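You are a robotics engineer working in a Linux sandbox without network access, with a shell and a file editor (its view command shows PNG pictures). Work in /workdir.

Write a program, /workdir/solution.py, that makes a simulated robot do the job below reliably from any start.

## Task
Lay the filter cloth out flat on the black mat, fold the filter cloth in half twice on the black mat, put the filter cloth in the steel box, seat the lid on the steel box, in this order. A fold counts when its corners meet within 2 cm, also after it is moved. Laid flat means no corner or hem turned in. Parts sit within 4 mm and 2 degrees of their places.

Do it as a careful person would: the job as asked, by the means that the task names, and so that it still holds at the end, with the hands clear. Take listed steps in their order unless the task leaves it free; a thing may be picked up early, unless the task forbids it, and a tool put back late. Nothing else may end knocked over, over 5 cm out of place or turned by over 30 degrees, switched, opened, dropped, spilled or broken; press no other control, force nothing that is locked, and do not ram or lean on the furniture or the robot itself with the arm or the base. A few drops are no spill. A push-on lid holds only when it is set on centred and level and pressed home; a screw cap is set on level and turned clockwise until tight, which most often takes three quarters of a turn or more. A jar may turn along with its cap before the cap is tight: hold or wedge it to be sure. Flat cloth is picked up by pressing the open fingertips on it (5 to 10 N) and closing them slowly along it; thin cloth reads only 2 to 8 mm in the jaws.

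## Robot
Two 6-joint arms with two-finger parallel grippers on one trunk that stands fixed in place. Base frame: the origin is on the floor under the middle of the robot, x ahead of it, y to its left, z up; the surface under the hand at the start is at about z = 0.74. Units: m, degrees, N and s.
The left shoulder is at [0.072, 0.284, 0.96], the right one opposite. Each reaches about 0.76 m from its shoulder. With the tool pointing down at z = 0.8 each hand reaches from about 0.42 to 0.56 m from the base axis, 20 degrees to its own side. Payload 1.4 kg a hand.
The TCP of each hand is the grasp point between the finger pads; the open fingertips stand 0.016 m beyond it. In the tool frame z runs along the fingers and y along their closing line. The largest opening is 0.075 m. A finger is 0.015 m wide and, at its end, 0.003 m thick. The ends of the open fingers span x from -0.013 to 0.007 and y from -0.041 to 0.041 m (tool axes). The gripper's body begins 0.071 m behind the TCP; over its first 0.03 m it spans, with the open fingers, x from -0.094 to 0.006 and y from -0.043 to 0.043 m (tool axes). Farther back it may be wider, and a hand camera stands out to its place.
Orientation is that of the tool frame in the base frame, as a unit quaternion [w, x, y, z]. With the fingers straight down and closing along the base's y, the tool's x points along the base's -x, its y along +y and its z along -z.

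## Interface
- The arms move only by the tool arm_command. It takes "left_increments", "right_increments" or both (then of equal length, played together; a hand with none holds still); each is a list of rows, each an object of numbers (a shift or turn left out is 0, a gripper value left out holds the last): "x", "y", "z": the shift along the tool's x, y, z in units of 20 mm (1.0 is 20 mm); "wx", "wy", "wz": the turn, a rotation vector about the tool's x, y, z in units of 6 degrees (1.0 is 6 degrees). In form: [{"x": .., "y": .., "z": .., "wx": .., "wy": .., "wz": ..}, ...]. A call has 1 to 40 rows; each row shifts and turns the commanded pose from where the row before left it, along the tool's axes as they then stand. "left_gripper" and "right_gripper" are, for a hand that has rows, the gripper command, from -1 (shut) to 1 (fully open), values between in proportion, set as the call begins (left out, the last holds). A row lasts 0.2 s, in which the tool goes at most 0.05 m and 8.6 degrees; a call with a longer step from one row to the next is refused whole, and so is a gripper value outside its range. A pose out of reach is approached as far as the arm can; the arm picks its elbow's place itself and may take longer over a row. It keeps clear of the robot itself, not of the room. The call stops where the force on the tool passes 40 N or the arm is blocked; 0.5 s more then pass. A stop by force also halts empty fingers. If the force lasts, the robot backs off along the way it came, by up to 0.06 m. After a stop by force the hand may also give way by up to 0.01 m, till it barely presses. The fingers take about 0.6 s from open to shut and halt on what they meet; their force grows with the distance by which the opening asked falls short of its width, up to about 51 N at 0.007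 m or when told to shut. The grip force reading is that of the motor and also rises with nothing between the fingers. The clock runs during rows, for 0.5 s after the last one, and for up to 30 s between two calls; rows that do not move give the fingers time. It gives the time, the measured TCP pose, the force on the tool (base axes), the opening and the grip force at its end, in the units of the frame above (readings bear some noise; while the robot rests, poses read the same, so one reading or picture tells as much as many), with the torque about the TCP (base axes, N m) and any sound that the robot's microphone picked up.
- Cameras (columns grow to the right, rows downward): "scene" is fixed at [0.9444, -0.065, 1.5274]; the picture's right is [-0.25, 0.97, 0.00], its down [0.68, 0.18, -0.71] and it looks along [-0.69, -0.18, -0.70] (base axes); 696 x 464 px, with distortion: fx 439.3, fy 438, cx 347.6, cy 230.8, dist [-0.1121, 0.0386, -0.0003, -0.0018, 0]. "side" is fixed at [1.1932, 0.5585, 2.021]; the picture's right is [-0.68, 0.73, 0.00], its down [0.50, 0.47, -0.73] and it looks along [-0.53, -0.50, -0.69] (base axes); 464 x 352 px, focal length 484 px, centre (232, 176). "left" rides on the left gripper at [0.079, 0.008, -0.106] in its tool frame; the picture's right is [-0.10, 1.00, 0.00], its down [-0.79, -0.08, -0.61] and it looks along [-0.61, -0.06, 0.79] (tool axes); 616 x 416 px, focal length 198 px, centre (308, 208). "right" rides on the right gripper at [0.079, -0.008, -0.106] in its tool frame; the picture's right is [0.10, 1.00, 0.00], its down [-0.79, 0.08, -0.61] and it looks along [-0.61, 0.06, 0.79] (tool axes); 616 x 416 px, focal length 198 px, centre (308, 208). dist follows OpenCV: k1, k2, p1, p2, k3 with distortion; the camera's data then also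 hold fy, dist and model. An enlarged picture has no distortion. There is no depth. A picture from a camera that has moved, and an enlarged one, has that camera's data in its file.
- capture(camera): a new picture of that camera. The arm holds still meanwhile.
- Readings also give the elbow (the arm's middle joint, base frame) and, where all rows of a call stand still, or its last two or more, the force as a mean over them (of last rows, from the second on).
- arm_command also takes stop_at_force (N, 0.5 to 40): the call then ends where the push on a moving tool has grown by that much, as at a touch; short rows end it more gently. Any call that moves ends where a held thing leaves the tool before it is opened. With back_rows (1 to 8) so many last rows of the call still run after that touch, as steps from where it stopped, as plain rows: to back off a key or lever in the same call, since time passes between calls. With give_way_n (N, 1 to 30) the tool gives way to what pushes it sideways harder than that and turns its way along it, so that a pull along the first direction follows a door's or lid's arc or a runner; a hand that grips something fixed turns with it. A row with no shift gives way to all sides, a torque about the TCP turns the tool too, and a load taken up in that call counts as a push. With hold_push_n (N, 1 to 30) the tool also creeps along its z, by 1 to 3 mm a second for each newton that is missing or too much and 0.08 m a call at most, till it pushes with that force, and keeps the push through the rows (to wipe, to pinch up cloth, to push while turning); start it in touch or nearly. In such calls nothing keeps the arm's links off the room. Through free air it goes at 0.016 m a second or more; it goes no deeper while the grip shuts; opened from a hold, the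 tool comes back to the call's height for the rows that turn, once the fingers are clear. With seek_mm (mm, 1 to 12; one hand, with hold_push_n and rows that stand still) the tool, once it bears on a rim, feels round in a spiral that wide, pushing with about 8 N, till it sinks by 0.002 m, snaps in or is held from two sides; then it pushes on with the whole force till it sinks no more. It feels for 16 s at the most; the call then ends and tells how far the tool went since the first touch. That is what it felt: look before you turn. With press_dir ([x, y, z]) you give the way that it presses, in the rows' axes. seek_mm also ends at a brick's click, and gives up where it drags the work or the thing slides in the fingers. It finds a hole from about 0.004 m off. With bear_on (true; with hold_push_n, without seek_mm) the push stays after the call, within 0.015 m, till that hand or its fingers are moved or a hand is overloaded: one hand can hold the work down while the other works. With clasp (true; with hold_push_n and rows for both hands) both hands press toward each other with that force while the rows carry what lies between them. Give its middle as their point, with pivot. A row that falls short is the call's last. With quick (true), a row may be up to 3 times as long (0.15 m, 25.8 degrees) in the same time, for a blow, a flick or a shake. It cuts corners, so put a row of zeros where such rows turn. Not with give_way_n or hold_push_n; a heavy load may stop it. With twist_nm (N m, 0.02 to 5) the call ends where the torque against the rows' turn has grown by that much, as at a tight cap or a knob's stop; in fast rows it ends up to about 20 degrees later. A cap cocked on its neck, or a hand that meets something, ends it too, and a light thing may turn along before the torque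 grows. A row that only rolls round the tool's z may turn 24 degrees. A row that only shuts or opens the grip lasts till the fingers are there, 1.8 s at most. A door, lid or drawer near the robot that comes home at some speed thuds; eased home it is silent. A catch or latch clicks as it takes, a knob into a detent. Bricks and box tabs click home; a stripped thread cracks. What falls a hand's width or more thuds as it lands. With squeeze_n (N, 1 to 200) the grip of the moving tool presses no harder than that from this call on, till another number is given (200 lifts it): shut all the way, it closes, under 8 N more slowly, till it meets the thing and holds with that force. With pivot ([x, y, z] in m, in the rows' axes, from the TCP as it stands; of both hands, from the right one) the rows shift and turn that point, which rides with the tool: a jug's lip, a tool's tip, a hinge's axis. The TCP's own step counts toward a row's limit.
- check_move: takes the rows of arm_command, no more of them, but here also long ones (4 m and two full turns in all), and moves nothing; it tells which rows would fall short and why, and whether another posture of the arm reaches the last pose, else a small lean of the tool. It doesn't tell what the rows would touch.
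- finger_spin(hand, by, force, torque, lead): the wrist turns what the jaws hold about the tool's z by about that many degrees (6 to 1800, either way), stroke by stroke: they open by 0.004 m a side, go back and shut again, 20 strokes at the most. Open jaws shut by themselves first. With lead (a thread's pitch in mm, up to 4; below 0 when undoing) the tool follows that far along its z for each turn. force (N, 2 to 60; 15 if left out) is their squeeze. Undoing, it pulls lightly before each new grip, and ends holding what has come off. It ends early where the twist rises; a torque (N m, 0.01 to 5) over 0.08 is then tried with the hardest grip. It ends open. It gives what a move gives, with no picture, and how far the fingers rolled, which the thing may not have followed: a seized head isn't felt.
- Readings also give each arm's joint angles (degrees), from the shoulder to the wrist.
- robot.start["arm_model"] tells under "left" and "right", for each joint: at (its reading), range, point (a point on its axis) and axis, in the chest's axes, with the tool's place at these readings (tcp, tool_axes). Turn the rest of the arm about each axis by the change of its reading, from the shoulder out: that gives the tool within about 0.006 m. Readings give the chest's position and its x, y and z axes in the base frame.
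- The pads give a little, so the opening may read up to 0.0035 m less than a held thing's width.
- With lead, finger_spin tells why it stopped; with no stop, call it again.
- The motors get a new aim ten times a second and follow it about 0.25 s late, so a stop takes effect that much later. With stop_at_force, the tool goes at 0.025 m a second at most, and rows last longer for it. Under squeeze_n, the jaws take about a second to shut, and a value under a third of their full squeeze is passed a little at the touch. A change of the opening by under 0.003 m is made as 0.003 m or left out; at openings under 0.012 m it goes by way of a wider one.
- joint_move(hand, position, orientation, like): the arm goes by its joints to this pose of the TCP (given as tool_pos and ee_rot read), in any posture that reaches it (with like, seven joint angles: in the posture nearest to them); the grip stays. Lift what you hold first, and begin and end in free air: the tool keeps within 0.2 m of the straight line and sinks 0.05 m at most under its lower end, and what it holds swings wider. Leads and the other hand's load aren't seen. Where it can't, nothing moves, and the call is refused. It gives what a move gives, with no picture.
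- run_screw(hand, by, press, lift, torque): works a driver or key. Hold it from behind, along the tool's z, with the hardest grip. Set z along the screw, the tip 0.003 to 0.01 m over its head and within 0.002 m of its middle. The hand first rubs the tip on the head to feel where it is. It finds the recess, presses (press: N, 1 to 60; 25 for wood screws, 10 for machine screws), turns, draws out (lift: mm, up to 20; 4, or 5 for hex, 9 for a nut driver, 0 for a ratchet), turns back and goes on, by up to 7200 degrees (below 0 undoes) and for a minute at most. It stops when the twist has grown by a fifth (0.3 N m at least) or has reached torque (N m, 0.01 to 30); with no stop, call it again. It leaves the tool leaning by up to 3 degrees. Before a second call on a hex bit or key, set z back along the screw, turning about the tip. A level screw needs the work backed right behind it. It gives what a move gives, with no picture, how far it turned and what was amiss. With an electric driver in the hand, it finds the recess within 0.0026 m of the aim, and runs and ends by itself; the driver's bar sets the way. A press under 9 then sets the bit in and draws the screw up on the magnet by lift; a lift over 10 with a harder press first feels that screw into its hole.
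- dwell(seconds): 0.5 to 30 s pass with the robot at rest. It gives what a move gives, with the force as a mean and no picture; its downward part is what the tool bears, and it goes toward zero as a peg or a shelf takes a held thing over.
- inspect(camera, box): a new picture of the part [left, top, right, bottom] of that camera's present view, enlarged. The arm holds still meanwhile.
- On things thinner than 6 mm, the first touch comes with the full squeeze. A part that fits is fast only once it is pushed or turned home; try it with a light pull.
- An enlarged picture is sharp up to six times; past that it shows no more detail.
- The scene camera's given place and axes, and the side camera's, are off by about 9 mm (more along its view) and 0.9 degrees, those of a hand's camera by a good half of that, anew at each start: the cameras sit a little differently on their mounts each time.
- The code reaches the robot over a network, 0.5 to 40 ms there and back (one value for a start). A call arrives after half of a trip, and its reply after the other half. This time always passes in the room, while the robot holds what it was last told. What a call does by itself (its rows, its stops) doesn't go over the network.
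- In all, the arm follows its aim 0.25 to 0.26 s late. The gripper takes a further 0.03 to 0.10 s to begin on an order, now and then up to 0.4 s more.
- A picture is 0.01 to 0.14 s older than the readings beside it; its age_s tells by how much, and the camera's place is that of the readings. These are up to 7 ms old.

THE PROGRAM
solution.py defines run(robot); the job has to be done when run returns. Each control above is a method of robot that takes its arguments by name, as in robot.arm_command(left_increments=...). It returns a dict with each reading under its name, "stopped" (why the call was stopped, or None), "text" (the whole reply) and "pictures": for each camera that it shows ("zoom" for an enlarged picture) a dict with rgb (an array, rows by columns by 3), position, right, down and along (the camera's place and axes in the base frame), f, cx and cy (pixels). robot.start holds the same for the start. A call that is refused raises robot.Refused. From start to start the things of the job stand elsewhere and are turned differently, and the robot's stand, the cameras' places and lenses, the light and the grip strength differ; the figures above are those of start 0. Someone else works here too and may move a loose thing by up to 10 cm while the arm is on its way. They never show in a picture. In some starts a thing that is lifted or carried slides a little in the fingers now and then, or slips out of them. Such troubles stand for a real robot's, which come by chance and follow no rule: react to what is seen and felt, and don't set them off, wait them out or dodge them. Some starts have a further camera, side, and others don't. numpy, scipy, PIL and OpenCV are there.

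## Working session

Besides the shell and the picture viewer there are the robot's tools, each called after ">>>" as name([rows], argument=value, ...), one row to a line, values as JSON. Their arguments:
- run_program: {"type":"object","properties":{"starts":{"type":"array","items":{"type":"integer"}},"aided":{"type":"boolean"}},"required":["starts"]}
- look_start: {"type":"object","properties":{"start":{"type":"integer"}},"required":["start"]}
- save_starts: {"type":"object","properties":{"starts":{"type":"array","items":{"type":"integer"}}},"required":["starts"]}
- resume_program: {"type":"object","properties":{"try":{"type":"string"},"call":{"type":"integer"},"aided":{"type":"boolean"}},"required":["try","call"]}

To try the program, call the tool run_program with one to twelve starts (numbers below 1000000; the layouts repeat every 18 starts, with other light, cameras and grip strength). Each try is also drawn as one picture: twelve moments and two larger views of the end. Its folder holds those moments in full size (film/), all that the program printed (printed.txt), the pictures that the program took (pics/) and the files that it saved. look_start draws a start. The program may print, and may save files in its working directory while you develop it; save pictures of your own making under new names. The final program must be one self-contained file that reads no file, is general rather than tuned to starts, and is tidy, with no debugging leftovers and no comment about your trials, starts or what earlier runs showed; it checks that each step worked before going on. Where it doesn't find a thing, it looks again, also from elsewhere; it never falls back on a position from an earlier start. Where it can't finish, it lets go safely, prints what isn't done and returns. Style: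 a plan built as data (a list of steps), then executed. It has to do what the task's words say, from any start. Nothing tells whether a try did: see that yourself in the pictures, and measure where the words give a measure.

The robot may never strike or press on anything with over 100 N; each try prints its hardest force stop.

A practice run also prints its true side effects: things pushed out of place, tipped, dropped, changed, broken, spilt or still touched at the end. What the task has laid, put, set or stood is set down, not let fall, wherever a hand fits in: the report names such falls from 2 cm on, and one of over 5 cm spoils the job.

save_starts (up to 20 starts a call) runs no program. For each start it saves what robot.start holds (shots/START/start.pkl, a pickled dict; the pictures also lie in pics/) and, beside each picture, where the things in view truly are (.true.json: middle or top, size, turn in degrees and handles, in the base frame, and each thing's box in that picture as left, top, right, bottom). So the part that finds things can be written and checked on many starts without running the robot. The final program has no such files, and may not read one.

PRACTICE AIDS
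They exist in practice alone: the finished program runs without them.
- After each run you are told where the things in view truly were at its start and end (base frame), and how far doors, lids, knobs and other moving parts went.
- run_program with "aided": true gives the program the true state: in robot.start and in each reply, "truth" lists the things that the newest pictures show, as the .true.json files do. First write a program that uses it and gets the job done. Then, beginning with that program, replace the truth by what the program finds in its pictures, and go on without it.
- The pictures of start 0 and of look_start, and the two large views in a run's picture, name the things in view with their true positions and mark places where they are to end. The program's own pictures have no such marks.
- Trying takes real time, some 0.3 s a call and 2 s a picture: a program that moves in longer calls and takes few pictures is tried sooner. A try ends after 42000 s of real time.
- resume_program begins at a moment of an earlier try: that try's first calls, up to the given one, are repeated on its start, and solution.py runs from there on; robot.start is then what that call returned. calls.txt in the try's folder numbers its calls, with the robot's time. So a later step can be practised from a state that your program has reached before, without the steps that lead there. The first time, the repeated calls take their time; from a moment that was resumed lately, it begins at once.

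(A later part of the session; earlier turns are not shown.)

```bash
cd /workdir; ls; wc -l src/* dev/*; ls runs
```

```text
dev
pics
runs
shots
solution.py
src
start0
     108 src/a_geometry.py
     173 src/b_pictures.py
     167 src/c_survey.py
     183 src/d_motion.py
      52 src/e_setup.py
      22 dev/an1.py
      15 dev/an10.py
      16 dev/an11.py
      23 dev/an12.py
      11 dev/an2.py
      14 dev/an3.py
      56 dev/an4.py
      47 dev/an5.py
      27 dev/an6.py
      43 dev/an7.py
      20 dev/an8.py
       6 dev/an9.py
      21 dev/base0.py
      16 dev/build.py
     288 dev/caldata.pkl
    7396 dev/calres.pkl
      56 dev/harness.py
      33 dev/kin.py
       3 dev/load.py
   10289 dev/m_scene0.png
    9916 dev/m_scene1.png
    9963 dev/m_scene2.png
    2086 dev/mean_left.png
    2119 dev/mean_right.png
      15 dev/mont.py
   14097 dev/t.png
      11 dev/tile.py
      16 dev/tk.py
      20 dev/tk2.py
      15 dev/vis0.py
      31 dev/x1.py
      47 dev/x2.py
      32 dev/xl.py
   57453 total
002_start3
003_start14
003_start3
003_start7
004_start3
004_start5
005_start15
005_start16
005_start2
005_start5
005_start6
005_start8
```

```bash
cd /workdir; cat src/a_geometry.py src/b_pictures.py
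```

```text
"""Spread a filter cloth on the mat, fold it twice, box it and seat the lid.

Lengths are in metres and angles in radians. Places are held in the mat frame:
the origin is on the floor under the mat's middle, x points to the wall, y to the left.
"""
import cv2
import numpy as np
from scipy.ndimage import map_coordinates
from scipy.optimize import least_squares
from scipy.spatial.transform import Rotation

rad = np.radians
norm = np.linalg.norm

MAT_Z = 0.742
MAT_HALF = np.array([0.215, 0.200])
TABLE_SIDES = np.array([0.364, 0.455, 0.245, 0.465])
SIDE_NORMALS = np.array([[1., 0, 0], [0, 1, 0], [-1, 0, 0], [0, -1, 0]])
UP = np.array([0., 0, 1])


class Failed(Exception):
    """A step cannot be finished."""


# ---------------------------------------------------------------- geometry

def turn(vector):
    return cv2.Rodrigues(np.asarray(vector, float))[0]


def turn_vector(matrix):
    return Rotation.from_matrix(matrix).as_rotvec()


def about_z(angle):
    return turn([0, 0, angle])


def unit(vector):
    vector = np.asarray(vector, float)
    return vector / np.maximum(norm(vector, axis=-1, keepdims=True), 1e-12)


def heading(vector):
    return np.arctan2(vector[1], vector[0])


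def direction(angle):
    return np.array([np.cos(angle), np.sin(angle)])


def left_of(vector):
    return np.stack([-vector[..., 1], vector[..., 0]], -1)


def wrap(angle, period=2 * np.pi):
    return (angle + period / 2) % period - period / 2


def at(xy, height=0.0):
    """The point at this height over the mat's surface."""
    return np.array([xy[0], xy[1], MAT_Z + height])


# ---------------------------------------------------------------- arm kinematics

SHOULDER_OFFSET, UPPER_ARM, FOREARM, FOREARM_BEND, WRIST_LINK = 0.02, 0.264, 0.25224, rad(13.76), 0.074
WRIST_TO_TCP = np.array([0.044, 0, 0.1663])
TCP_TO_TIP = np.array([-0.001, 0, 0.0185])
FINGERS_DOWN = np.diag([-1., 1, -1])
JOINT_LOW = rad([-140, -80, 26, -84, -80, -113])
JOINT_HIGH = rad([140, 112, 168, 84, 80, 113])
STICTION = rad([0.4, 1.3, 1.15, 1.25, 0.85, 0.85])


def chain(q):
    """Elbow, wrist pitch joint, wrist centre, TCP and tool axes, from the arm's foot."""
    swing = about_z(q[0])
    elbow = np.array([SHOULDER_OFFSET + UPPER_ARM * np.sin(q[1]), 0, UPPER_ARM * np.cos(q[1])])
    slope = q[1] + q[2] - FOREARM_BEND
    joint = elbow + FOREARM * np.array([np.sin(slope), 0, np.cos(slope)])
    pitch = swing @ turn([0, q[1] + q[2] + q[3] - np.pi, 0])
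    axes = pitch @ turn([q[4], 0, 0]) @ about_z(q[5]) @ FINGERS_DOWN
    wrist = swing @ joint - WRIST_LINK * pitch[:, 2]
    return swing @ elbow, swing @ joint, wrist, wrist + axes @ WRIST_TO_TCP, axes


def solve_chain(tcp, axes):
    """Joint angles for a TCP pose; the elbow angle goes negative where it is too far."""
    wrist = tcp - axes @ WRIST_TO_TCP
    swing = heading(wrist)
    local = about_z(-swing) @ axes @ FINGERS_DOWN
    pitch = np.arctan2(local[0, 2], local[2, 2])
    side = -np.arcsin(np.clip(local[1, 2], -1, 1))
    roll = np.arctan2(local[1, 0], local[1, 1])
    out = np.hypot(*wrist[:2]) + WRIST_LINK * np.sin(pitch) - SHOULDER_OFFSET
    high = wrist[2] + WRIST_LINK * np.cos(pitch)
    cosine = (out ** 2 + high ** 2 - UPPER_ARM ** 2 - FOREARM ** 2) / (2 * UPPER_ARM * FOREARM)
    bend = np.arccos(np.clip(cosine, -1, 1))
    lift = np.arctan2(out, high) - np.arctan2(FOREARM * np.sin(bend), UPPER_ARM + FOREARM * np.cos(bend))
    elbow = bend + FOREARM_BEND - max(cosine - 1, 0)
    return np.array([swing, lift, elbow, pitch + np.pi - lift - elbow, side, roll])


def joint_room(q):
    """The smallest distance of any joint from the end of its working range."""
    return min((q - JOINT_LOW).min(), (JOINT_HIGH - q).min())


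# ---------------------------------------------------------------- pictures

WOOD_TINT = np.array([0.225, 0.33])
CLOTH_TINT = np.array([0.06, 0.18])
GRIPPER_TINT = np.array([0.035, 0.035])
GRIPPER_OUTLINE = np.array([[-0.36, -0.22], [-0.86, 0.40], [-0.62, 0.85], [-0.45, 1.1], [0.45, 1.1],
                            [0.62, 0.85], [0.86, 0.40], [0.36, -0.22]])


class View:
    """One picture with its lens and its camera's pose in the mat frame."""

    def __init__(self, camera, data):
        self.camera, self.rgb = camera, data['rgb']
        self.focal = np.array([data['f'], data.get('fy', data['f'])])
        self.centre = np.array([data['cx'], data['cy']])
        self.lens = np.array(data.get('dist', np.zeros(5)), float)
        self.read_place = np.array(data['position'], float)
        self.read_axes = Rotation.from_matrix(np.column_stack([data['right'], data['down'], data['along']])).as_matrix()
        self.place, self.axes = self.read_place, self.read_axes
        self.white = np.zeros(2)
        self.q = None
        self.logs = np.log(cv2.GaussianBlur(self.rgb.astype(np.float32), (0, 0), 0.8) + 4)

    def project(self, points, pose=None):
        place, axes = pose or (self.place, self.axes)
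        local = (np.asarray(points, float) - place) @ axes
        flat = local[..., :2] / np.maximum(local[..., 2:], 1e-3)
        if self.lens.any():
            k1, k2, p1, p2, k3 = self.lens
            x, y = flat[..., 0], flat[..., 1]
            r2 = np.minimum(x * x + y * y, 2.0)
            gain = 1 + k1 * r2 + k2 * r2 ** 2 + k3 * r2 ** 3
            flat = np.stack([x * gain + 2 * p1 * x * y + p2 * (r2 + 2 * x * x),
                             y * gain + p1 * (r2 + 2 * y * y) + 2 * p2 * x * y], -1)
        return flat * self.focal + self.centre

    def rays(self, pixels):
        pixels = np.asarray(pixels, float)
        flat = (pixels - self.centre) / self.focal
        if self.lens.any():
            flat = cv2.undistortPoints(flat.reshape(-1, 1, 2), np.eye(3), self.lens).reshape(flat.shape)
        return unit(np.concatenate([flat, np.ones_like(flat[..., :1])], -1) @ self.axes.T)

    def on_plane(self, pixels, z=MAT_Z):
        rays = self.rays(pixels)
        return self.place + rays * (z - self.place[2]) / np.minimum(rays[..., 2:], -1e-3)

    def inside(self, pixels, margin=1):
        height, width = self.rgb.shape[:2]
        return ((pixels > margin) & (pixels < np.array([width, height]) - margin)).all(-1)

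    def sample(self, image, pixels):
        return map_coordinates(image, [pixels[..., 1] - 0.5, pixels[..., 0] - 0.5], order=1, mode='nearest')

    def tint(self):
        """Log colour ratios red/green and green/blue, free of the camera's colour cast."""
        return self.logs[..., :2] - self.logs[..., 1:] - self.white.astype(np.float32)

    def wood(self):
        tint = self.tint()
        return (tint[..., 0] > 0.145) & (tint[..., 1] > 0.22) & (tint[..., 0] < 0.36) & (tint[..., 1] < 0.5)

    def grey(self):
        return (np.abs(self.tint() - 0.015) < 0.085).all(-1)

    def clear_of_gripper(self):
        """False where a hand camera may see its own gripper."""
        mask = np.ones(self.rgb.shape[:2], np.uint8)
        if self.q is not None:
            cv2.fillPoly(mask, [np.int32(GRIPPER_OUTLINE * self.focal + self.centre)], 0)
        return mask > 0


class Grid:
    """A raster on a level plane; rows run along x and columns along y."""

    def __init__(self, low, high, step):
        self.low, self.step = np.array(low, float), step
        self.xy = np.stack(np.meshgrid(*[np.arange(a, b, step) for a, b in zip(low, high)], indexing='ij'), -1)

    def cell(self, xy):
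        return (np.asarray(xy)[..., :2] - self.low) / self.step

    def place(self, cell):
        return self.low + np.asarray(cell) * self.step

    def draw(self, view, image, z=MAT_Z, outside=0.0):
        """The image as it would look from straight above, were all of it at height z."""
        points = np.concatenate([self.xy, np.full_like(self.xy[..., :1], z)], -1)
        pixels = (view.project(points) - 0.5).astype(np.float32)
        return cv2.remap(image.astype(np.float32), pixels[..., 0], pixels[..., 1], cv2.INTER_LINEAR,
                         borderValue=(outside,) * 3)

    def read(self, image, xy):
        cell = self.cell(xy)
        return map_coordinates(image.astype(np.float32), [cell[..., 0], cell[..., 1]], order=1, mode='nearest')


def find_mat(view):
    """The mat's middle and turn in the base frame, and the camera's colour cast."""
    grid = Grid((-0.5, -1.2), (1.4, 1.0), 0.01)
    tints = grid.draw(view, view.tint(), outside=-9)[45:135, 50:180].reshape(-1, 2)
    counts, a, b = np.histogram2d(*tints.T, bins=30, range=[[0.05, 0.45], [0.15, 0.55]])
    i, j = np.unravel_index(cv2.GaussianBlur(counts, (0, 0), 1).argmax(), counts.shape)
    view.white = view.white + np.array([a[i:i + 2].mean(), b[j:j + 2].mean()]) - WOOD_TINT
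    wood = view.wood()
    dark = view.grey() & (view.logs[..., 1] < np.median(view.logs[..., 1][wood]) - 0.4)
    wood, dark = grid.draw(view, wood), grid.draw(view, dark)
    best = (-np.inf,)
    for angle in rad(np.arange(-80, 81, 2.5)):
        xy = Grid((-0.62, -0.62), (0.625, 0.625), 0.01).xy @ about_z(angle)[:2, :2]
        beyond = (xy @ SIDE_NORMALS[:, :2].T - TABLE_SIDES).max(-1)
        mat = (np.abs(xy) < MAT_HALF).all(-1)
        wood_shape = ((beyond < 0) & ~mat) * 1.0 - 2.0 * mat - 1.0 * ((beyond > 0.02) & (beyond < 0.08))
        score = (cv2.matchTemplate(wood, np.float32(wood_shape), cv2.TM_CCORR)
                 + cv2.matchTemplate(dark, np.float32(mat), cv2.TM_CCORR))
        cell = np.unravel_index(score.argmax(), score.shape)
        if score[cell] > best[0]:
            best = (score[cell], grid.place(np.array(cell) + 62), angle)
    if best[0] < 2000:
        return None
    return best[1], best[2]


def measure_white(view):
    """Set the view's colour cast from what it shows of the mat and the table; False if too little."""
    xy = Grid((-0.24, -0.45), (0.35, 0.45), 0.01).xy.reshape(-1, 2)
    pixels = view.project(np.c_[xy, np.full(len(xy), MAT_Z)])
    seen = view.inside(pixels)
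    xy, (columns, rows) = xy[seen], pixels[seen].astype(int).T
    tint, clear = view.tint()[rows, columns], view.clear_of_gripper()[rows, columns]
    on_mat = (np.abs(xy) < MAT_HALF - 0.02).all(1) & view.grey()[rows, columns] & clear
    on_wood = (np.abs(xy) > MAT_HALF + 0.02).any(1) & view.wood()[rows, columns]
    casts = np.vstack([tint[on_mat], tint[on_wood] - WOOD_TINT])
    if len(casts) < 150:
        return False
    view.white = view.white + np.median(casts, 0)
    return True


def find_sides(view, reach, table):
    """Points on the sides of the mat (0-3) and the table (4-7), each with its pixel and normal."""
    redness = np.exp(view.logs[..., 0] - view.white[0]) - np.exp(view.logs[..., 2] + view.white[1])
    wood, grey = view.wood().astype(np.float32), view.grey().astype(np.float32)
    clear = view.clear_of_gripper().astype(np.float32)
    steps = np.arange(-reach - 4, reach + 4.1, 0.5)
    found = []
    for side in range(8):
        sides, z = (np.tile(MAT_HALF, 2), MAT_Z) if side < 4 else (table, MAT_Z - 0.002)
        outward, along = SIDE_NORMALS[side % 4], SIDE_NORMALS[(side + 1) % 4]
        if side >= 4 and view.place @ outward > sides[side % 4] - 0.01:
            continue
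        spots = np.linspace(0.015 - sides[(side + 3) % 4], sides[(side + 1) % 4] - 0.015, 32)
        points = outward * sides[side % 4] + spots[:, None] * along + z * UP
        pixels = view.project(points)
        normals = left_of(unit(view.project(points + 1e-3 * along) - pixels))
        to_wood = view.project(points + 1e-3 * outward * (1 if side < 4 else -1)) - pixels
        normals *= np.sign((to_wood * normals).sum(1))[:, None]
        lines = pixels[:, None] + steps[:, None] * normals[:, None]
        value, is_wood, is_grey, usable = (view.sample(image, lines) for image in (redness, wood, grey, clear))
        usable = usable * view.inside(lines)
        fit = is_wood[:, 14:] * is_grey[:, :-14] * usable[:, 14:] * usable[:, :-14]
        rise = (value[:, 8:-6] - value[:, 6:-8]) * (fit > 0.7) / (1 + (steps[7:-7] / reach) ** 2)
        for i in np.flatnonzero((rise.max(1) > 2) & ((points - view.place) @ view.axes[:, 2] > 0.05)):
            k = rise[i].argmax() + 7
            ramp = value[i, k - 5:k + 6]
            if ramp[-1] - ramp[0] > 15:
                offset = steps[k - 5] + 0.5 * (((ramp[-1] - ramp) / (ramp[-1] - ramp[0])).sum() - 0.5)
                found.append(np.r_[side, points[i], pixels[i] + offset * normals[i], normals[i]])
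    return np.array(found).reshape(-1, 8)
```

```bash
cd /workdir; cat src/c_survey.py src/d_motion.py src/e_setup.py
```

```text
# ---------------------------------------------------------------- self-calibration

FINGER_ENDS = np.array([[0.005, -0.039, 0.016], [0.005, 0.039, 0.016]])
HANDS = ('left', 'right')


def robust_fit(residuals, covariance, guess, noise):
    """Most likely parameters under a Gaussian prior round zero and heavy-tailed residuals."""
    prior, x = np.linalg.inv(covariance), guess.copy()
    start = residuals(x)
    slopes = np.array([(residuals(x + 1e-5 * e) - start) / 1e-5 for e in np.eye(len(x))]).T
    for _ in range(8):
        error = residuals(x)
        weight = 1 / (noise ** 2 + (1.4 * error) ** 2)
        information = prior + (slopes.T * weight) @ slopes
        x = x - np.linalg.solve(information, prior @ x + (slopes.T * weight) @ error)
    return x, np.linalg.inv(information)


class Survey:
    """A Kalman estimate of how the stand, the cameras and the joints truly sit, learnt from pictures."""

    def __init__(self, start, mat_middle, mat_turn):
        stand = np.r_[-about_z(-mat_turn)[:2, :2] @ mat_middle, -mat_turn]
        camera = [0.007] * 3 + [rad(0.7)] * 3
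        arm = [rad(1.5)] * 6 + [0.002] * 3 + [rad(0.8)] * 3 + [0.004] * 3 + [rad(0.5)] * 3
        parts = [('stand', stand, [0.03, 0.03, rad(3)]), ('table', TABLE_SIDES, [0.008] * 4),
                 ('scene', np.zeros(6), camera), ('side', np.zeros(6), camera),
                 ('left', np.zeros(18), arm), ('right', np.zeros(18), arm)]
        ends = np.cumsum([len(mean) for _, mean, _ in parts])
        self.part = {name: np.arange(end - len(mean), end) for (name, mean, _), end in zip(parts, ends)}
        self.x = np.concatenate([mean for _, mean, _ in parts])
        self.covariance = np.diag(np.concatenate([spread for _, _, spread in parts]) ** 2)
        self.foot, self.mount, self.white = {}, {}, {}
        chest = np.array(start['chest position'])
        for name in HANDS:
            model, view = start['arm_model'][name], View(name, start['pictures'][name])
            axes = Rotation.from_matrix(np.transpose(model['tool_axes'])).as_matrix()
            self.foot[name] = chest + np.r_[model['point'][0][:2], 0]
            self.mount[name] = (axes.T @ (view.read_place - chest - model['tcp']), axes.T @ view.read_axes)
            body = view.tint()[int(0.92 * len(view.rgb)):, int(view.centre[0]) - 25:int(view.centre[0]) + 25]
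            self.white[name] = np.median(body.reshape(-1, 2), 0) - GRIPPER_TINT

    def stand(self, x=None):
        tx, ty, angle = (self.x if x is None else x)[self.part['stand']]
        return np.array([tx, ty, 0]), about_z(angle)

    def foot_pose(self, name, x=None):
        x = self.x if x is None else x
        shift, swing = self.stand(x)
        own = x[self.part[name]]
        return shift + swing @ (self.foot[name] + own[6:9]), swing @ turn(own[9:12])

    def tool_pose(self, name, q, x=None):
        x = self.x if x is None else x
        foot, lean = self.foot_pose(name, x)
        tcp, axes = chain(q + x[self.part[name]][:6])[3:]
        return foot + lean @ tcp, lean @ axes

    def joints_for(self, name, tcp, axes):
        foot, lean = self.foot_pose(name)
        return solve_chain(lean.T @ (tcp - foot), lean.T @ axes) - self.x[self.part[name]][:6]

    def mount_pose(self, name, x=None):
        own = (self.x if x is None else x)[self.part[name]]
        return self.mount[name][0] + own[12:15], turn(own[15:18]) @ self.mount[name][1]

    def camera_pose(self, view, x):
        if view.q is None:
            shift, swing = self.stand(x)
            own = x[self.part[view.camera]]
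            return shift + swing @ (view.read_place + own[:3]), swing @ turn(own[3:]) @ view.read_axes
        tcp, axes = self.tool_pose(view.camera, view.q, x)
        place, camera_axes = self.mount_pose(view.camera, x)
        return tcp + axes @ place, axes @ camera_axes

    def view(self, camera, data):
        view = View(camera, data)
        view.white = self.white.get(camera, np.zeros(2))
        if camera in HANDS:
            place, camera_axes = self.mount[camera]
            axes = view.read_axes @ camera_axes.T
            view.q = solve_chain(view.read_place - axes @ place - self.foot[camera], axes)
        view.place, view.axes = self.camera_pose(view, self.x)
        return view

    def slopes(self, function, names):
        """How a function of the estimate changes with the named parts of it."""
        slopes = np.zeros((len(function(self.x)), len(self.x)))
        for i in np.concatenate([self.part[name] for name in names]):
            step = np.eye(len(self.x))[i] * 1e-5
            slopes[:, i] = (function(self.x + step) - function(self.x - step)) / 2e-5
        return slopes

    def absorb(self, slopes, before, change, after):
        """Take in that a linear function of the estimate, spread as before, proved to be change, spread as after."""
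        gain = self.covariance @ slopes.T @ np.linalg.inv(before)
        self.x = self.x + gain @ change
        self.covariance = self.covariance - gain @ (before - after) @ gain.T

    def register(self, view):
        """Fit the view's pose to the sides of the mat and the table, and learn from it."""
        place, axes, table = view.place, view.axes, self.x[self.part['table']]

        def deviation(x):
            other_place, other_axes = self.camera_pose(view, x)
            return np.r_[other_place - place, turn_vector(other_axes @ axes.T), x[self.part['table']] - table]

        def pose(change):
            return place + change[:3], turn(change[3:6]) @ axes

        slopes = self.slopes(deviation, ('stand', 'table', view.camera))
        play = [0.0002] * 3 + [rad(0.01)] * 3 if view.q is None else [0.0012] * 3 + [rad(0.2)] * 3
        before = slopes @ self.covariance @ slopes.T + np.diag(np.r_[play, [0.001] * 4] ** 2)
        spread = np.sqrt(before.diagonal())
        widest = np.clip(2.5 * view.focal[0] * (spread[:3].max() / (place[2] - MAT_Z) + spread[3:6].max()), 6, 26)
        change = np.zeros(10)
        for reach in (widest, widest / 2.5, 3):
            view.place, view.axes = pose(change)
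            found = find_sides(view, round(reach), table + change[6:])
            if len(found) < 15:
                view.place, view.axes = place, axes
                return False
            side, found_at = found[:, 0].astype(int), change[6:].copy()

            def residuals(trial):
                moved = ((side >= 4) * (trial[6:] - found_at)[side % 4])[:, None] * SIDE_NORMALS[side % 4]
                return ((view.project(found[:, 1:4] + moved, pose(trial)) - found[:, 4:6]) * found[:, 6:]).sum(1)

            change, after = robust_fit(residuals, before, change, max(reach / 5, 0.8))
        if np.median(np.abs(residuals(change))) > 0.7 or change @ np.linalg.solve(before, change) > 45:
            view.place, view.axes = place, axes
            return False
        self.absorb(slopes, before, change, after)
        view.place, view.axes = pose(change)
        return True

    def register_fingers(self, name, views):
        """Learn where a hand's camera sits from the open fingers, which stay dark in every view."""
        view = views[0]
        bright = np.max([v.logs[..., 1] for v in views], 0)

        def ends(x):
            return view.project(FINGER_ENDS, self.mount_pose(name, x)).ravel()

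        seen = []
        for u, v in ends(self.x).reshape(2, 2).astype(int):
            patch = cv2.resize(np.exp(bright[v - 20:v + 40, u - 24:u + 24]), None, fx=4, fy=4,
                               interpolation=cv2.INTER_CUBIC)
            dark, light = np.percentile(patch[160:], 10), np.median(patch[:80])
            _, labels, stats, _ = cv2.connectedComponentsWithStats(np.uint8(patch < 0.55 * dark + 0.45 * light))
            if light < 1.6 * dark or len(stats) < 2:
                return False
            rows, columns = np.nonzero(labels == 1 + stats[1:, cv2.CC_STAT_AREA].argmax())
            if rows.min() == 0:
                return False
            seen += [u - 24 + (columns[rows < rows.min() + 6].mean() + 0.5) / 4, v - 20 + rows.min() / 4 - 0.5]
        slopes, noise = self.slopes(ends, (name,)), np.eye(4) * 0.8 ** 2
        before = slopes @ self.covariance @ slopes.T
        share = before @ np.linalg.inv(before + noise)
        surprise = seen - ends(self.x)
        if surprise @ np.linalg.solve(before + noise, surprise) > 30:
            return False
        self.absorb(slopes, before, share @ surprise, before - share @ before)
        return True


# ---------------------------------------------------------------- motion

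JOINT_SIGNS = {'left': np.array([-1, 1, 1, 1, 1, 1]), 'right': np.array([1, 1, 1, 1, -1, -1])}
JOINT_STIFFNESS = np.array([80., 80, 80, 10, 10, 10])
OPEN = 0.075
ROW_TIME = 0.2


def grip_axes(facing, tilt=0.0, tilt_heading=None):
    """Tool axes with the camera looking along facing, and the fingers tilted toward tilt_heading."""
    toward = facing if tilt_heading is None else tilt_heading
    return turn(-tilt * np.r_[left_of(direction(toward)), 0]) @ about_z(facing) @ FINGERS_DOWN


def tip_jacobian(q):
    def tip(angles):
        tcp, axes = chain(angles)[3:]
        return tcp + axes @ TCP_TO_TIP
    return np.array([(tip(q + 1e-4 * e) - tip(q)) / 1e-4 for e in np.eye(6)]).T


class Hand:
    """One arm, addressed by the true pose of the point between its fingertips."""

    def __init__(self, name, survey, start):
        self.name, self.survey = name, survey
        self.read(start)
        self.aim = self.q.copy()
        self.goal = self.q.copy()
        self.load = np.zeros(6)
        self.opening = OPEN

    def read(self, reply):
        angles = np.array(reply[self.name + '_joint angles'])[[0, 1, 3, 4, 5, 6]]
        self.q = rad(angles - [0, 0, 0, 0, 90, 0]) * JOINT_SIGNS[self.name]
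        self.width = reply[self.name + '_grip_width']
        self.force = self.survey.stand()[1] @ reply[self.name + '_wrist_force']

    @property
    def foot(self):
        return self.survey.foot_pose(self.name)[0]

    def pose(self, q=None):
        tcp, axes = self.survey.tool_pose(self.name, self.q if q is None else q)
        return tcp + axes @ TCP_TO_TIP, axes

    @property
    def tip(self):
        return self.pose()[0]

    def joints(self, tip, axes):
        return self.survey.joints_for(self.name, tip - axes @ TCP_TO_TIP, axes)

    def outward(self, xy):
        return heading(np.asarray(xy)[:2] - self.foot[:2])

    def bearing(self, force):
        """The joint offsets with which the fingertips exert this force."""
        return tip_jacobian(self.q).T @ (self.survey.stand()[1].T @ force) / JOINT_STIFFNESS

    def aims_along(self, path, load):
        """Joint aims that make the sticking joints follow the path."""
        lead = np.clip(self.aim - self.q - self.load, -1.5 * STICTION, 1.5 * STICTION)
        wanted, last, aims = lead.copy(), self.q, []
        for k, q in enumerate(path):
            step = q - last
            moves = np.abs(step) > rad(0.1)
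            wanted = np.where(moves, np.sign(step) * STICTION, wanted)
            last = np.where(moves, q, last)
            lead = lead + np.clip(wanted - lead, -rad(1.4), rad(1.4))
            share = min((k + 1) / max(len(path) - 1, 1), 1)
            aims.append(q + lead + self.load + share * (load - self.load))
        return aims

    def row(self, before, after):
        (tcp, axes), (next_tcp, next_axes) = chain(before)[3:], chain(after)[3:]
        numbers = np.r_[axes.T @ (next_tcp - tcp) / 0.02, turn_vector(axes.T @ next_axes) / rad(6)]
        return dict(zip(('x', 'y', 'z', 'wx', 'wy', 'wz'), numbers.tolist()))


def row_length(row):
    """The row's share of the longest step allowed."""
    return max(norm([row['x'], row['y'], row['z']]) * 0.02 / 0.049, norm([row['wx'], row['wy'], row['wz']]) * 6 / 8.4)


class Rig:
    """Both arms and all cameras."""

    def __init__(self, robot, survey):
        self.robot, self.survey = robot, survey
        self.left, self.right = self.hands = [Hand(name, survey, robot.start) for name in HANDS]

    def other(self, hand):
        return self.right if hand is self.left else self.left

    def command(self, **arguments):
        reply = self.robot.arm_command(**arguments)
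        for hand in self.hands:
            hand.read(reply)
        return reply

    def play(self, paths, openings=None, loads=None, **options):
        """Run joint paths of equal length; False if the robot stopped short of their end."""
        aims = {hand: [hand.aim] + hand.aims_along(list(path) + [path[-1]], (loads or {}).get(hand, np.zeros(6)))
                for hand, path in paths.items()}
        steps = []
        for k in range(1, len(next(iter(aims.values())))):
            parts = int(np.ceil(1.02 * max(row_length(hand.row(*aim[k - 1:k + 1])) for hand, aim in aims.items())))
            steps += [{hand: aim[k - 1] + share * (aim[k] - aim[k - 1]) for hand, aim in aims.items()}
                      for share in np.linspace(0, 1, max(parts, 1) + 1)[1:]]
        for hand, path in paths.items():
            hand.goal, hand.load = path[-1], (loads or {}).get(hand, np.zeros(6))
        for first in range(0, len(steps), 40):
            arguments, chunk = dict(options), steps[first:first + 40]
            for hand in paths:
                line = [hand.aim] + [step[hand] for step in chunk]
                arguments[hand.name + '_increments'] = [hand.row(a, b) for a, b in zip(line, line[1:])]
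                hand.aim = line[-1]
                if first == 0 and hand in (openings or {}):
                    hand.opening = openings[hand]
                    arguments[hand.name + '_gripper'] = float(2 * hand.opening / OPEN - 1)
            if self.command(**arguments)['stopped']:
                for hand in paths:
                    hand.aim, hand.goal, hand.load = hand.q.copy(), hand.q.copy(), np.zeros(6)
                return False
        return True

    def line(self, routes, speed=0.2, rows=1, **extras):
        """Lead the fingertips along straight lines through lists of poses, the hands in step."""
        paths = {hand: [] for hand in routes}
        poses = {hand: [hand.pose()] + list(route) for hand, route in routes.items()}
        for k in range(len(next(iter(routes.values())))):
            legs = {hand: (pose[k], pose[k + 1][0] - pose[k][0], turn_vector(pose[k + 1][1] @ pose[k][1].T))
                    for hand, pose in poses.items()}
            count = max(max(norm(shift) / (speed * ROW_TIME), norm(swing) / rad(7)) for _, shift, swing in legs.values())
            for share in np.linspace(0, 1, max(int(np.ceil(count)), rows) + 1)[1:]:
                for hand, ((tip, axes), shift, swing) in legs.items():
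                    q = hand.joints(tip + share * shift, turn(share * swing) @ axes)
                    paths[hand].append(np.clip(q, JOINT_LOW - rad(3), JOINT_HIGH + rad(3)))
        return self.play(paths, **extras)

    def swing(self, goals, **extras):
        """Go to the poses by the shortest way of the joints."""
        ends = {hand: np.clip(hand.joints(*pose), JOINT_LOW, JOINT_HIGH) for hand, pose in goals.items()}
        count = max(row_length(hand.row(hand.q + 0.45 * (q - hand.q), hand.q + 0.55 * (q - hand.q))) * 10
                    for hand, q in ends.items())
        count = int(np.ceil(1.15 * count)) + 1
        return self.play({hand: np.linspace(hand.q, q, count + 1)[1:] for hand, q in ends.items()}, **extras)

    def settle(self, hands, within=0.003, tries=2):
        """Nudge the joints until the fingertips rest where they were last sent."""
        for _ in range(tries):
            astray = [hand for hand in hands if norm(hand.tip - hand.pose(hand.goal)[0]) > within]
            if astray:
                self.play({hand: [hand.goal] for hand in astray})

    def grip(self, openings, rows=2, **options):
        """Set the fingers' openings while the arms keep their aim."""
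        arguments = dict(options)
        for hand, opening in openings.items():
            hand.opening = opening
            arguments[hand.name + '_increments'] = [{}] * rows
            arguments[hand.name + '_gripper'] = float(2 * opening / OPEN - 1)
        return self.command(**arguments)

    def look(self, camera):
        """A new picture; that of a hand camera is fitted to the mat."""
        view = self.survey.view(camera, self.robot.capture(camera=camera)['pictures'][camera])
        view.registered = camera not in HANDS or self.survey.register(view)
        return view

    def zoom(self, view, points, margin=0.0):
        """An enlarged picture, from where the view was taken, of the part round these points."""
        spots = np.array([point + margin * np.array([x, y, 0]) for point in points for x in (-1, 1) for y in (-1, 1)])
        pixels, size = view.project(spots), np.array(view.rgb.shape[1::-1])
        span = size * np.clip((np.ptp(pixels, axis=0) / size).max(), 1 / 6, 1)
        corner = np.clip((pixels.min(0) + pixels.max(0) - span) / 2, 0, size - span)
        box = [int(n) for n in np.r_[corner, corner + span]]
        close = self.survey.view(view.camera, self.robot.inspect(camera=view.camera, box=box)['pictures']['zoom'])
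        close.place, close.axes = view.place, view.axes
        return close


# ---------------------------------------------------------------- getting ready

def start_survey(robot):
    """Find the mat and fit the fixed cameras to it."""
    pictures = dict(robot.start['pictures'])
    fixed = [name for name in ('scene', 'side') if name in pictures]
    for camera in fixed * 3:
        view = View(camera, pictures[camera])
        mat = find_mat(view)
        if mat is not None:
            break
        pictures[camera] = robot.capture(camera=camera)['pictures'][camera]
    else:
        raise Failed('the mat is not in view')
    survey = Survey(robot.start, *mat)
    survey.white[camera] = view.white
    for camera in fixed:
        view = survey.view(camera, pictures[camera])
        measure_white(view)
        survey.register(view)
        measure_white(view)
        survey.white[camera] = view.white
    return survey, fixed


def survey_poses(hand):
    """Poses high over the table from which the hand's camera sees the sides of the mat."""
    middle = hand.outward((0, 0))
    inward = -1 if hand.name == 'left' else 1
    poses = []
    for swing, reach, height, tilt, roll in ((-18, 0.33, 0.27, 8, 25), (-12, 0.42, 0.20, 12, -20),
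                                             (-25, 0.47, 0.16, 20, 60), (-22, 0.40, 0.25, 42, 0)):
        way = middle + inward * rad(swing)
        poses.append((at(hand.foot[:2] + reach * direction(way), height),
                      grip_axes(way + inward * rad(roll), rad(tilt), way)))
    return poses


def learn_arms(rig):
    """Show each hand's camera the mat from several poses."""
    views = {hand: [] for hand in rig.hands}
    for poses in zip(*[survey_poses(hand) for hand in rig.hands]):
        rig.swing(dict(zip(rig.hands, poses)))
        for hand in rig.hands:
            view = rig.look(hand.name)
            if view.registered and measure_white(view):
                rig.survey.white[hand.name] = view.white
            views[hand].append(view)
    for hand in rig.hands:
        print(hand.name, [v.registered for v in views[hand]], rig.survey.register_fingers(hand.name, views[hand]))
```

```bash
cd /workdir; cat dev/build.py dev/harness.py dev/xl.py dev/x2.py dev/load.py dev/tile.py
```

```text
# build.py exp.py [run_dir call]  -> dev solution ; build.py final -> final solution
import sys,glob,pickle,base64,zlib
src=''.join(open(f).read() for f in sorted(glob.glob('/workdir/src/[a-y]_*.py')))
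if sys.argv[1]=='final':
    out=src+open('/workdir/src/z_run.py').read()
else:
    res=None
    if len(sys.argv)>2:
        D=pickle.load(open(f'/workdir/runs/{sys.argv[2]}/log.pkl','rb'));n=int(sys.argv[3])
        st={k:v for k,v in D['start'].items() if k not in('pictures','text')}
        for e in D['log']:
            if e['n']<=n: st.update({k:v for k,v in e['reply'].items() if k not in('pictures','text')})
        if 'mat' not in st: st['mat']=next((t for t in D['start'].get('truth',[]) if t['name']=='black mat'),None)
        res=base64.b64encode(zlib.compress(pickle.dumps((n,D['states'][n],st)))).decode()
    out=src+open('/workdir/dev/harness.py').read()+f'RESUME={res!r}\n'+open(sys.argv[1]).read()
compile(out,'s','exec');open('/workdir/solution.py','w').write(out)


# ================= dev harness
import pickle, time, base64, zlib
np.set_printoptions(precision=3, suppress=True, linewidth=200)
class Spy:
    def __init__(s, robot, n=0):
        s.robot, s.start, s.Refused, s.n, s.log, s.rig, s.extra, s.truth, s.t = robot, robot.start, robot.Refused, n, [], None, None, robot.start.get('truth'), 0
        s.states = {}
    def __getattr__(s, name):
        f = getattr(s.robot, name)
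        def g(**k):
            if s.rig is not None:
                s.states[s.n] = dict(survey=pickle.dumps(s.rig.survey.__dict__), hands=[dict(aim=s.aims[i], goal=h.goal, load=s.loads[i], opening=h.opening) for i, h in enumerate(s.rig.hands)])
            r = f(**k); s.n += 1; s.t = r.get('time_s', s.t)
            if s.rig is not None: s.aims = [h.aim.copy() for h in s.rig.hands]; s.loads = [h.load.copy() for h in s.rig.hands]
            if r.get('truth'): s.truth = r['truth']
            s.log.append(dict(n=s.n, name=name, args=k, reply=dict(r), x=None if s.rig is None else s.rig.survey.x.copy(), aims=getattr(s, 'aims', None)))
            if name == 'arm_command':
                odd = [l for l in r['text'].split('\n') if not l.startswith(('left_', 'right_', 'chest', 'time_s', 'truth')) and 'joints allow' not in l]
                if odd: print(f'[{s.n} {s.t}s] !!', odd)
            return r
        return g
    def attach(s, rig):
        s.rig = rig; s.aims = [h.aim.copy() for h in rig.hands]; s.loads = [h.load.copy() for h in rig.hands]
    def thing(s, name):
        return next((t for t in s.truth if t['name'] == name), None)
    def save(s):
        if s.rig is not None:
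            s.states[s.n] = dict(survey=pickle.dumps(s.rig.survey.__dict__), hands=[dict(aim=h.aim, goal=h.goal, load=h.load, opening=h.opening) for h in s.rig.hands])
        for e in s.log:
            for p in e['reply'].get('pictures', {}).values():
                if not isinstance(p['rgb'], bytes): p['rgb'] = cv2.imencode('.jpg', p['rgb'][:, :, ::-1], [cv2.IMWRITE_JPEG_QUALITY, 97, cv2.IMWRITE_JPEG_SAMPLING_FACTOR, cv2.IMWRITE_JPEG_SAMPLING_FACTOR_444])[1].tobytes()
        pickle.dump(dict(log=s.log, states=s.states, start=s.start, extra=s.extra), open('log.pkl', 'wb'))
def dev_rig(robot):
    if RESUME is None:
        spy = Spy(robot); survey, fixed = start_survey(spy); rig = Rig(spy, survey); spy.attach(rig)
        spy.mat = spy.thing('black mat') if spy.truth else None
        return spy, rig, False
    n, st, start = pickle.loads(zlib.decompress(base64.b64decode(RESUME)))
    spy = Spy(robot, n); survey = Survey.__new__(Survey); survey.__dict__.update(pickle.loads(st['survey']))
    spy.start = {**start, **{k: v for k, v in robot.start.items()}}; spy.mat = start.get('mat')
    rig = Rig(spy, survey)
    for h, d in zip(rig.hands, st['hands']): h.__dict__.update(d)
    spy.attach(rig)
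    return spy, rig, True
def to_mat(spy, p):
    m = spy.mat; p = np.array(p, float)
    return (p - [m['top'][0], m['top'][1], 0]) @ about_z(rad(m['yaw'] + 90))
def say(spy, *a): print(f'[{spy.n} {spy.t}s]', *a)
def run(robot):
    spy, rig, resumed = dev_rig(robot)
    try: experiment(spy, rig, resumed)
    except Exception:
        import traceback; print(traceback.format_exc())
    spy.save()
def show(spy,h,tag): say(spy,tag,h.name,'tip',(h.tip*1e3).round(1),'err',((h.tip-h.pose(h.goal)[0])*1e3).round(1),'F',h.force.round(1),'w',h.width)
def reach_axes(h,tip,facing=None,least=0,room=rad(4)):
    way=h.outward(tip)
    for tilt in rad(np.arange(least,95,2)):
        if facing is None: A=grip_axes(way,tilt)
        else:
            f=way+wrap(facing-way,np.pi); A=grip_axes(f,tilt)
        if joint_room(h.joints(tip,A))>room: return A
    return None
def pinch(spy,rig,jobs,force=6,squeeze=30,pics=False,rows=5):
    # jobs: hand -> (xy, axes, opening)
    def low(A): return 0.007*abs(A[2,0])
    rig.line({h:[(at(xy,.025),A)] for h,(xy,A,o) in jobs.items()},openings={h:j[2] for h,j in jobs.items()})
    rig.line({h:[(at(xy,.002+low(A)),A)] for h,(xy,A,o) in jobs.items()},speed=.05)
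    rig.play({h:[h.goal]*2 for h in jobs},loads={h:h.bearing(-force*UP) for h in jobs})
    for h in jobs:
        show(spy,h,'press')
        if pics: rig.zoom(rig.survey.view(h.name,spy.capture(camera=h.name)['pictures'][h.name]),[h.tip],.05)
    rig.grip({h:0 for h in jobs},rows=rows,squeeze_n=squeeze)
    for h in jobs: show(spy,h,'shut')
    rig.line({h:[(at(xy,.03),A)] for h,(xy,A,o) in jobs.items()},speed=.1)
    for h in jobs:
        show(spy,h,'lift')
        if pics: rig.zoom(rig.survey.view(h.name,spy.capture(camera=h.name)['pictures'][h.name]),[h.tip],.05)
    return all(h.width>.0011 for h in jobs)
def corners(spy,rig):
    for cam in('scene','side'):
        rig.look(cam)
        if spy.thing('filter cloth'): break
    return to_mat(spy,spy.thing('filter cloth')['own_corners']),to_mat(spy,spy.thing('filter cloth')['centre'])
def park(rig,hands):
    rig.swing({h:(at((-.2,.36 if h.name=='left' else -.36),.27),grip_axes(-.6 if h.name=='left' else .6,rad(15))) for h in hands})
def show(spy,h,tag): say(spy,tag,h.name,'tip',(h.tip*1e3).round(1),'err',((h.tip-h.pose(h.goal)[0])*1e3).round(1),'F',h.force.round(1),'w',h.width)
def reach_axes(h,tip,facing=None,least=0,room=rad(4)):
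    way=h.outward(tip)
    for tilt in rad(np.arange(least,95,2)):
        if facing is None: A=grip_axes(way,tilt)
        else:
            f=way+wrap(facing-way,np.pi); A=grip_axes(f,tilt)
        if joint_room(h.joints(tip,A))>room: return A
    return None
def pinch(spy,rig,jobs,force=6,squeeze=30,pics=False,rows=5):
    # jobs: hand -> (xy, axes, opening)
    def low(A): return 0.007*abs(A[2,0])
    rig.line({h:[(at(xy,.025),A)] for h,(xy,A,o) in jobs.items()},openings={h:j[2] for h,j in jobs.items()})
    rig.line({h:[(at(xy,.002+low(A)),A)] for h,(xy,A,o) in jobs.items()},speed=.05)
    rig.play({h:[h.goal]*2 for h in jobs},loads={h:h.bearing(-force*UP) for h in jobs})
    for h in jobs:
        show(spy,h,'press')
        if pics: rig.zoom(rig.survey.view(h.name,spy.capture(camera=h.name)['pictures'][h.name]),[h.tip],.05)
    rig.grip({h:0 for h in jobs},rows=rows,squeeze_n=squeeze)
    for h in jobs: show(spy,h,'shut')
    rig.line({h:[(at(xy,.03),A)] for h,(xy,A,o) in jobs.items()},speed=.1)
    for h in jobs:
        show(spy,h,'lift')
        if pics: rig.zoom(rig.survey.view(h.name,spy.capture(camera=h.name)['pictures'][h.name]),[h.tip],.05)
    return all(h.width>.0011 for h in jobs)
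def corners(spy,rig):
    for cam in('scene','side'):
        rig.look(cam)
        if spy.thing('filter cloth'): break
    return to_mat(spy,spy.thing('filter cloth')['own_corners']),to_mat(spy,spy.thing('filter cloth')['centre'])
def park(rig,hands):
    rig.swing({h:(at((-.2,.36 if h.name=='left' else -.36),.27),grip_axes(-.6 if h.name=='left' else .6,rad(15))) for h in hands})
def experiment(spy,rig,resumed):
    learn_arms(rig); L,R=rig.hands
    park(rig,[R])
    for k in range(3):
        C,mid=corners(spy,rig); c=C[2]; inward=unit(mid[:2]-c[:2]); op=(.025,.035,.045)[k]; xy=c[:2]+inward*(.006+op/2)
        A=reach_axes(L,at(xy),heading(left_of(inward)))
        if k==0: rig.line({L:[(at(xy,.15),A)]},openings={L:op})
        if pinch(spy,rig,{L:(xy,A,op)},pics=True): break
    else: return
    P=lambda xy,h:(at(xy,h),reach_axes(L,at(xy,h)))
    for k,(x0,x1) in enumerate(((-.05,-.05),(.05,-.12))):
        rig.line({L:[P((-.05,.1),.22),P((x0,-.12),.44)]}); 
        rig.line({L:[P((x0,-.05),.36),P((x1,.22),.07),P((x1,.25),.02)]},speed=.15); show(spy,L,'laid')
        for cam in('scene','side'): rig.zoom(rig.look(cam),[at((-.05,0))],.22)
        rig.look('right'); say(spy,corners(spy,rig)[0].round(3).tolist())
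import sys,pickle,json,time,glob
for f in sorted(glob.glob('/workdir/src/[a-y]_*.py')): exec(compile(open(f).read(),f,'exec'))
np.set_printoptions(precision=3,suppress=True,linewidth=200)
import sys,cv2,numpy as np
# usage: tile.py out cols width files...
out,cols,w=sys.argv[1],int(sys.argv[2]),int(sys.argv[3]); fs=sys.argv[4:]
ims=[]
for f in fs:
    im=cv2.imread(f); h=int(round(w*im.shape[0]/im.shape[1])); im=cv2.resize(im,(w,h),interpolation=cv2.INTER_AREA if w<im.shape[1] else cv2.INTER_CUBIC)
    cv2.putText(im,f.split('/')[-1][:-4],(4,14),0,0.45,(0,255,255),1); ims.append(im)
H=max(i.shape[0] for i in ims)
ims=[np.pad(i,((0,H-i.shape[0]),(0,0),(0,0))) for i in ims]
while len(ims)%cols: ims.append(np.zeros_like(ims[0]))
cv2.imwrite(out,np.vstack([np.hstack(ims[k:k+cols]) for k in range(0,len(ims),cols)]))
```

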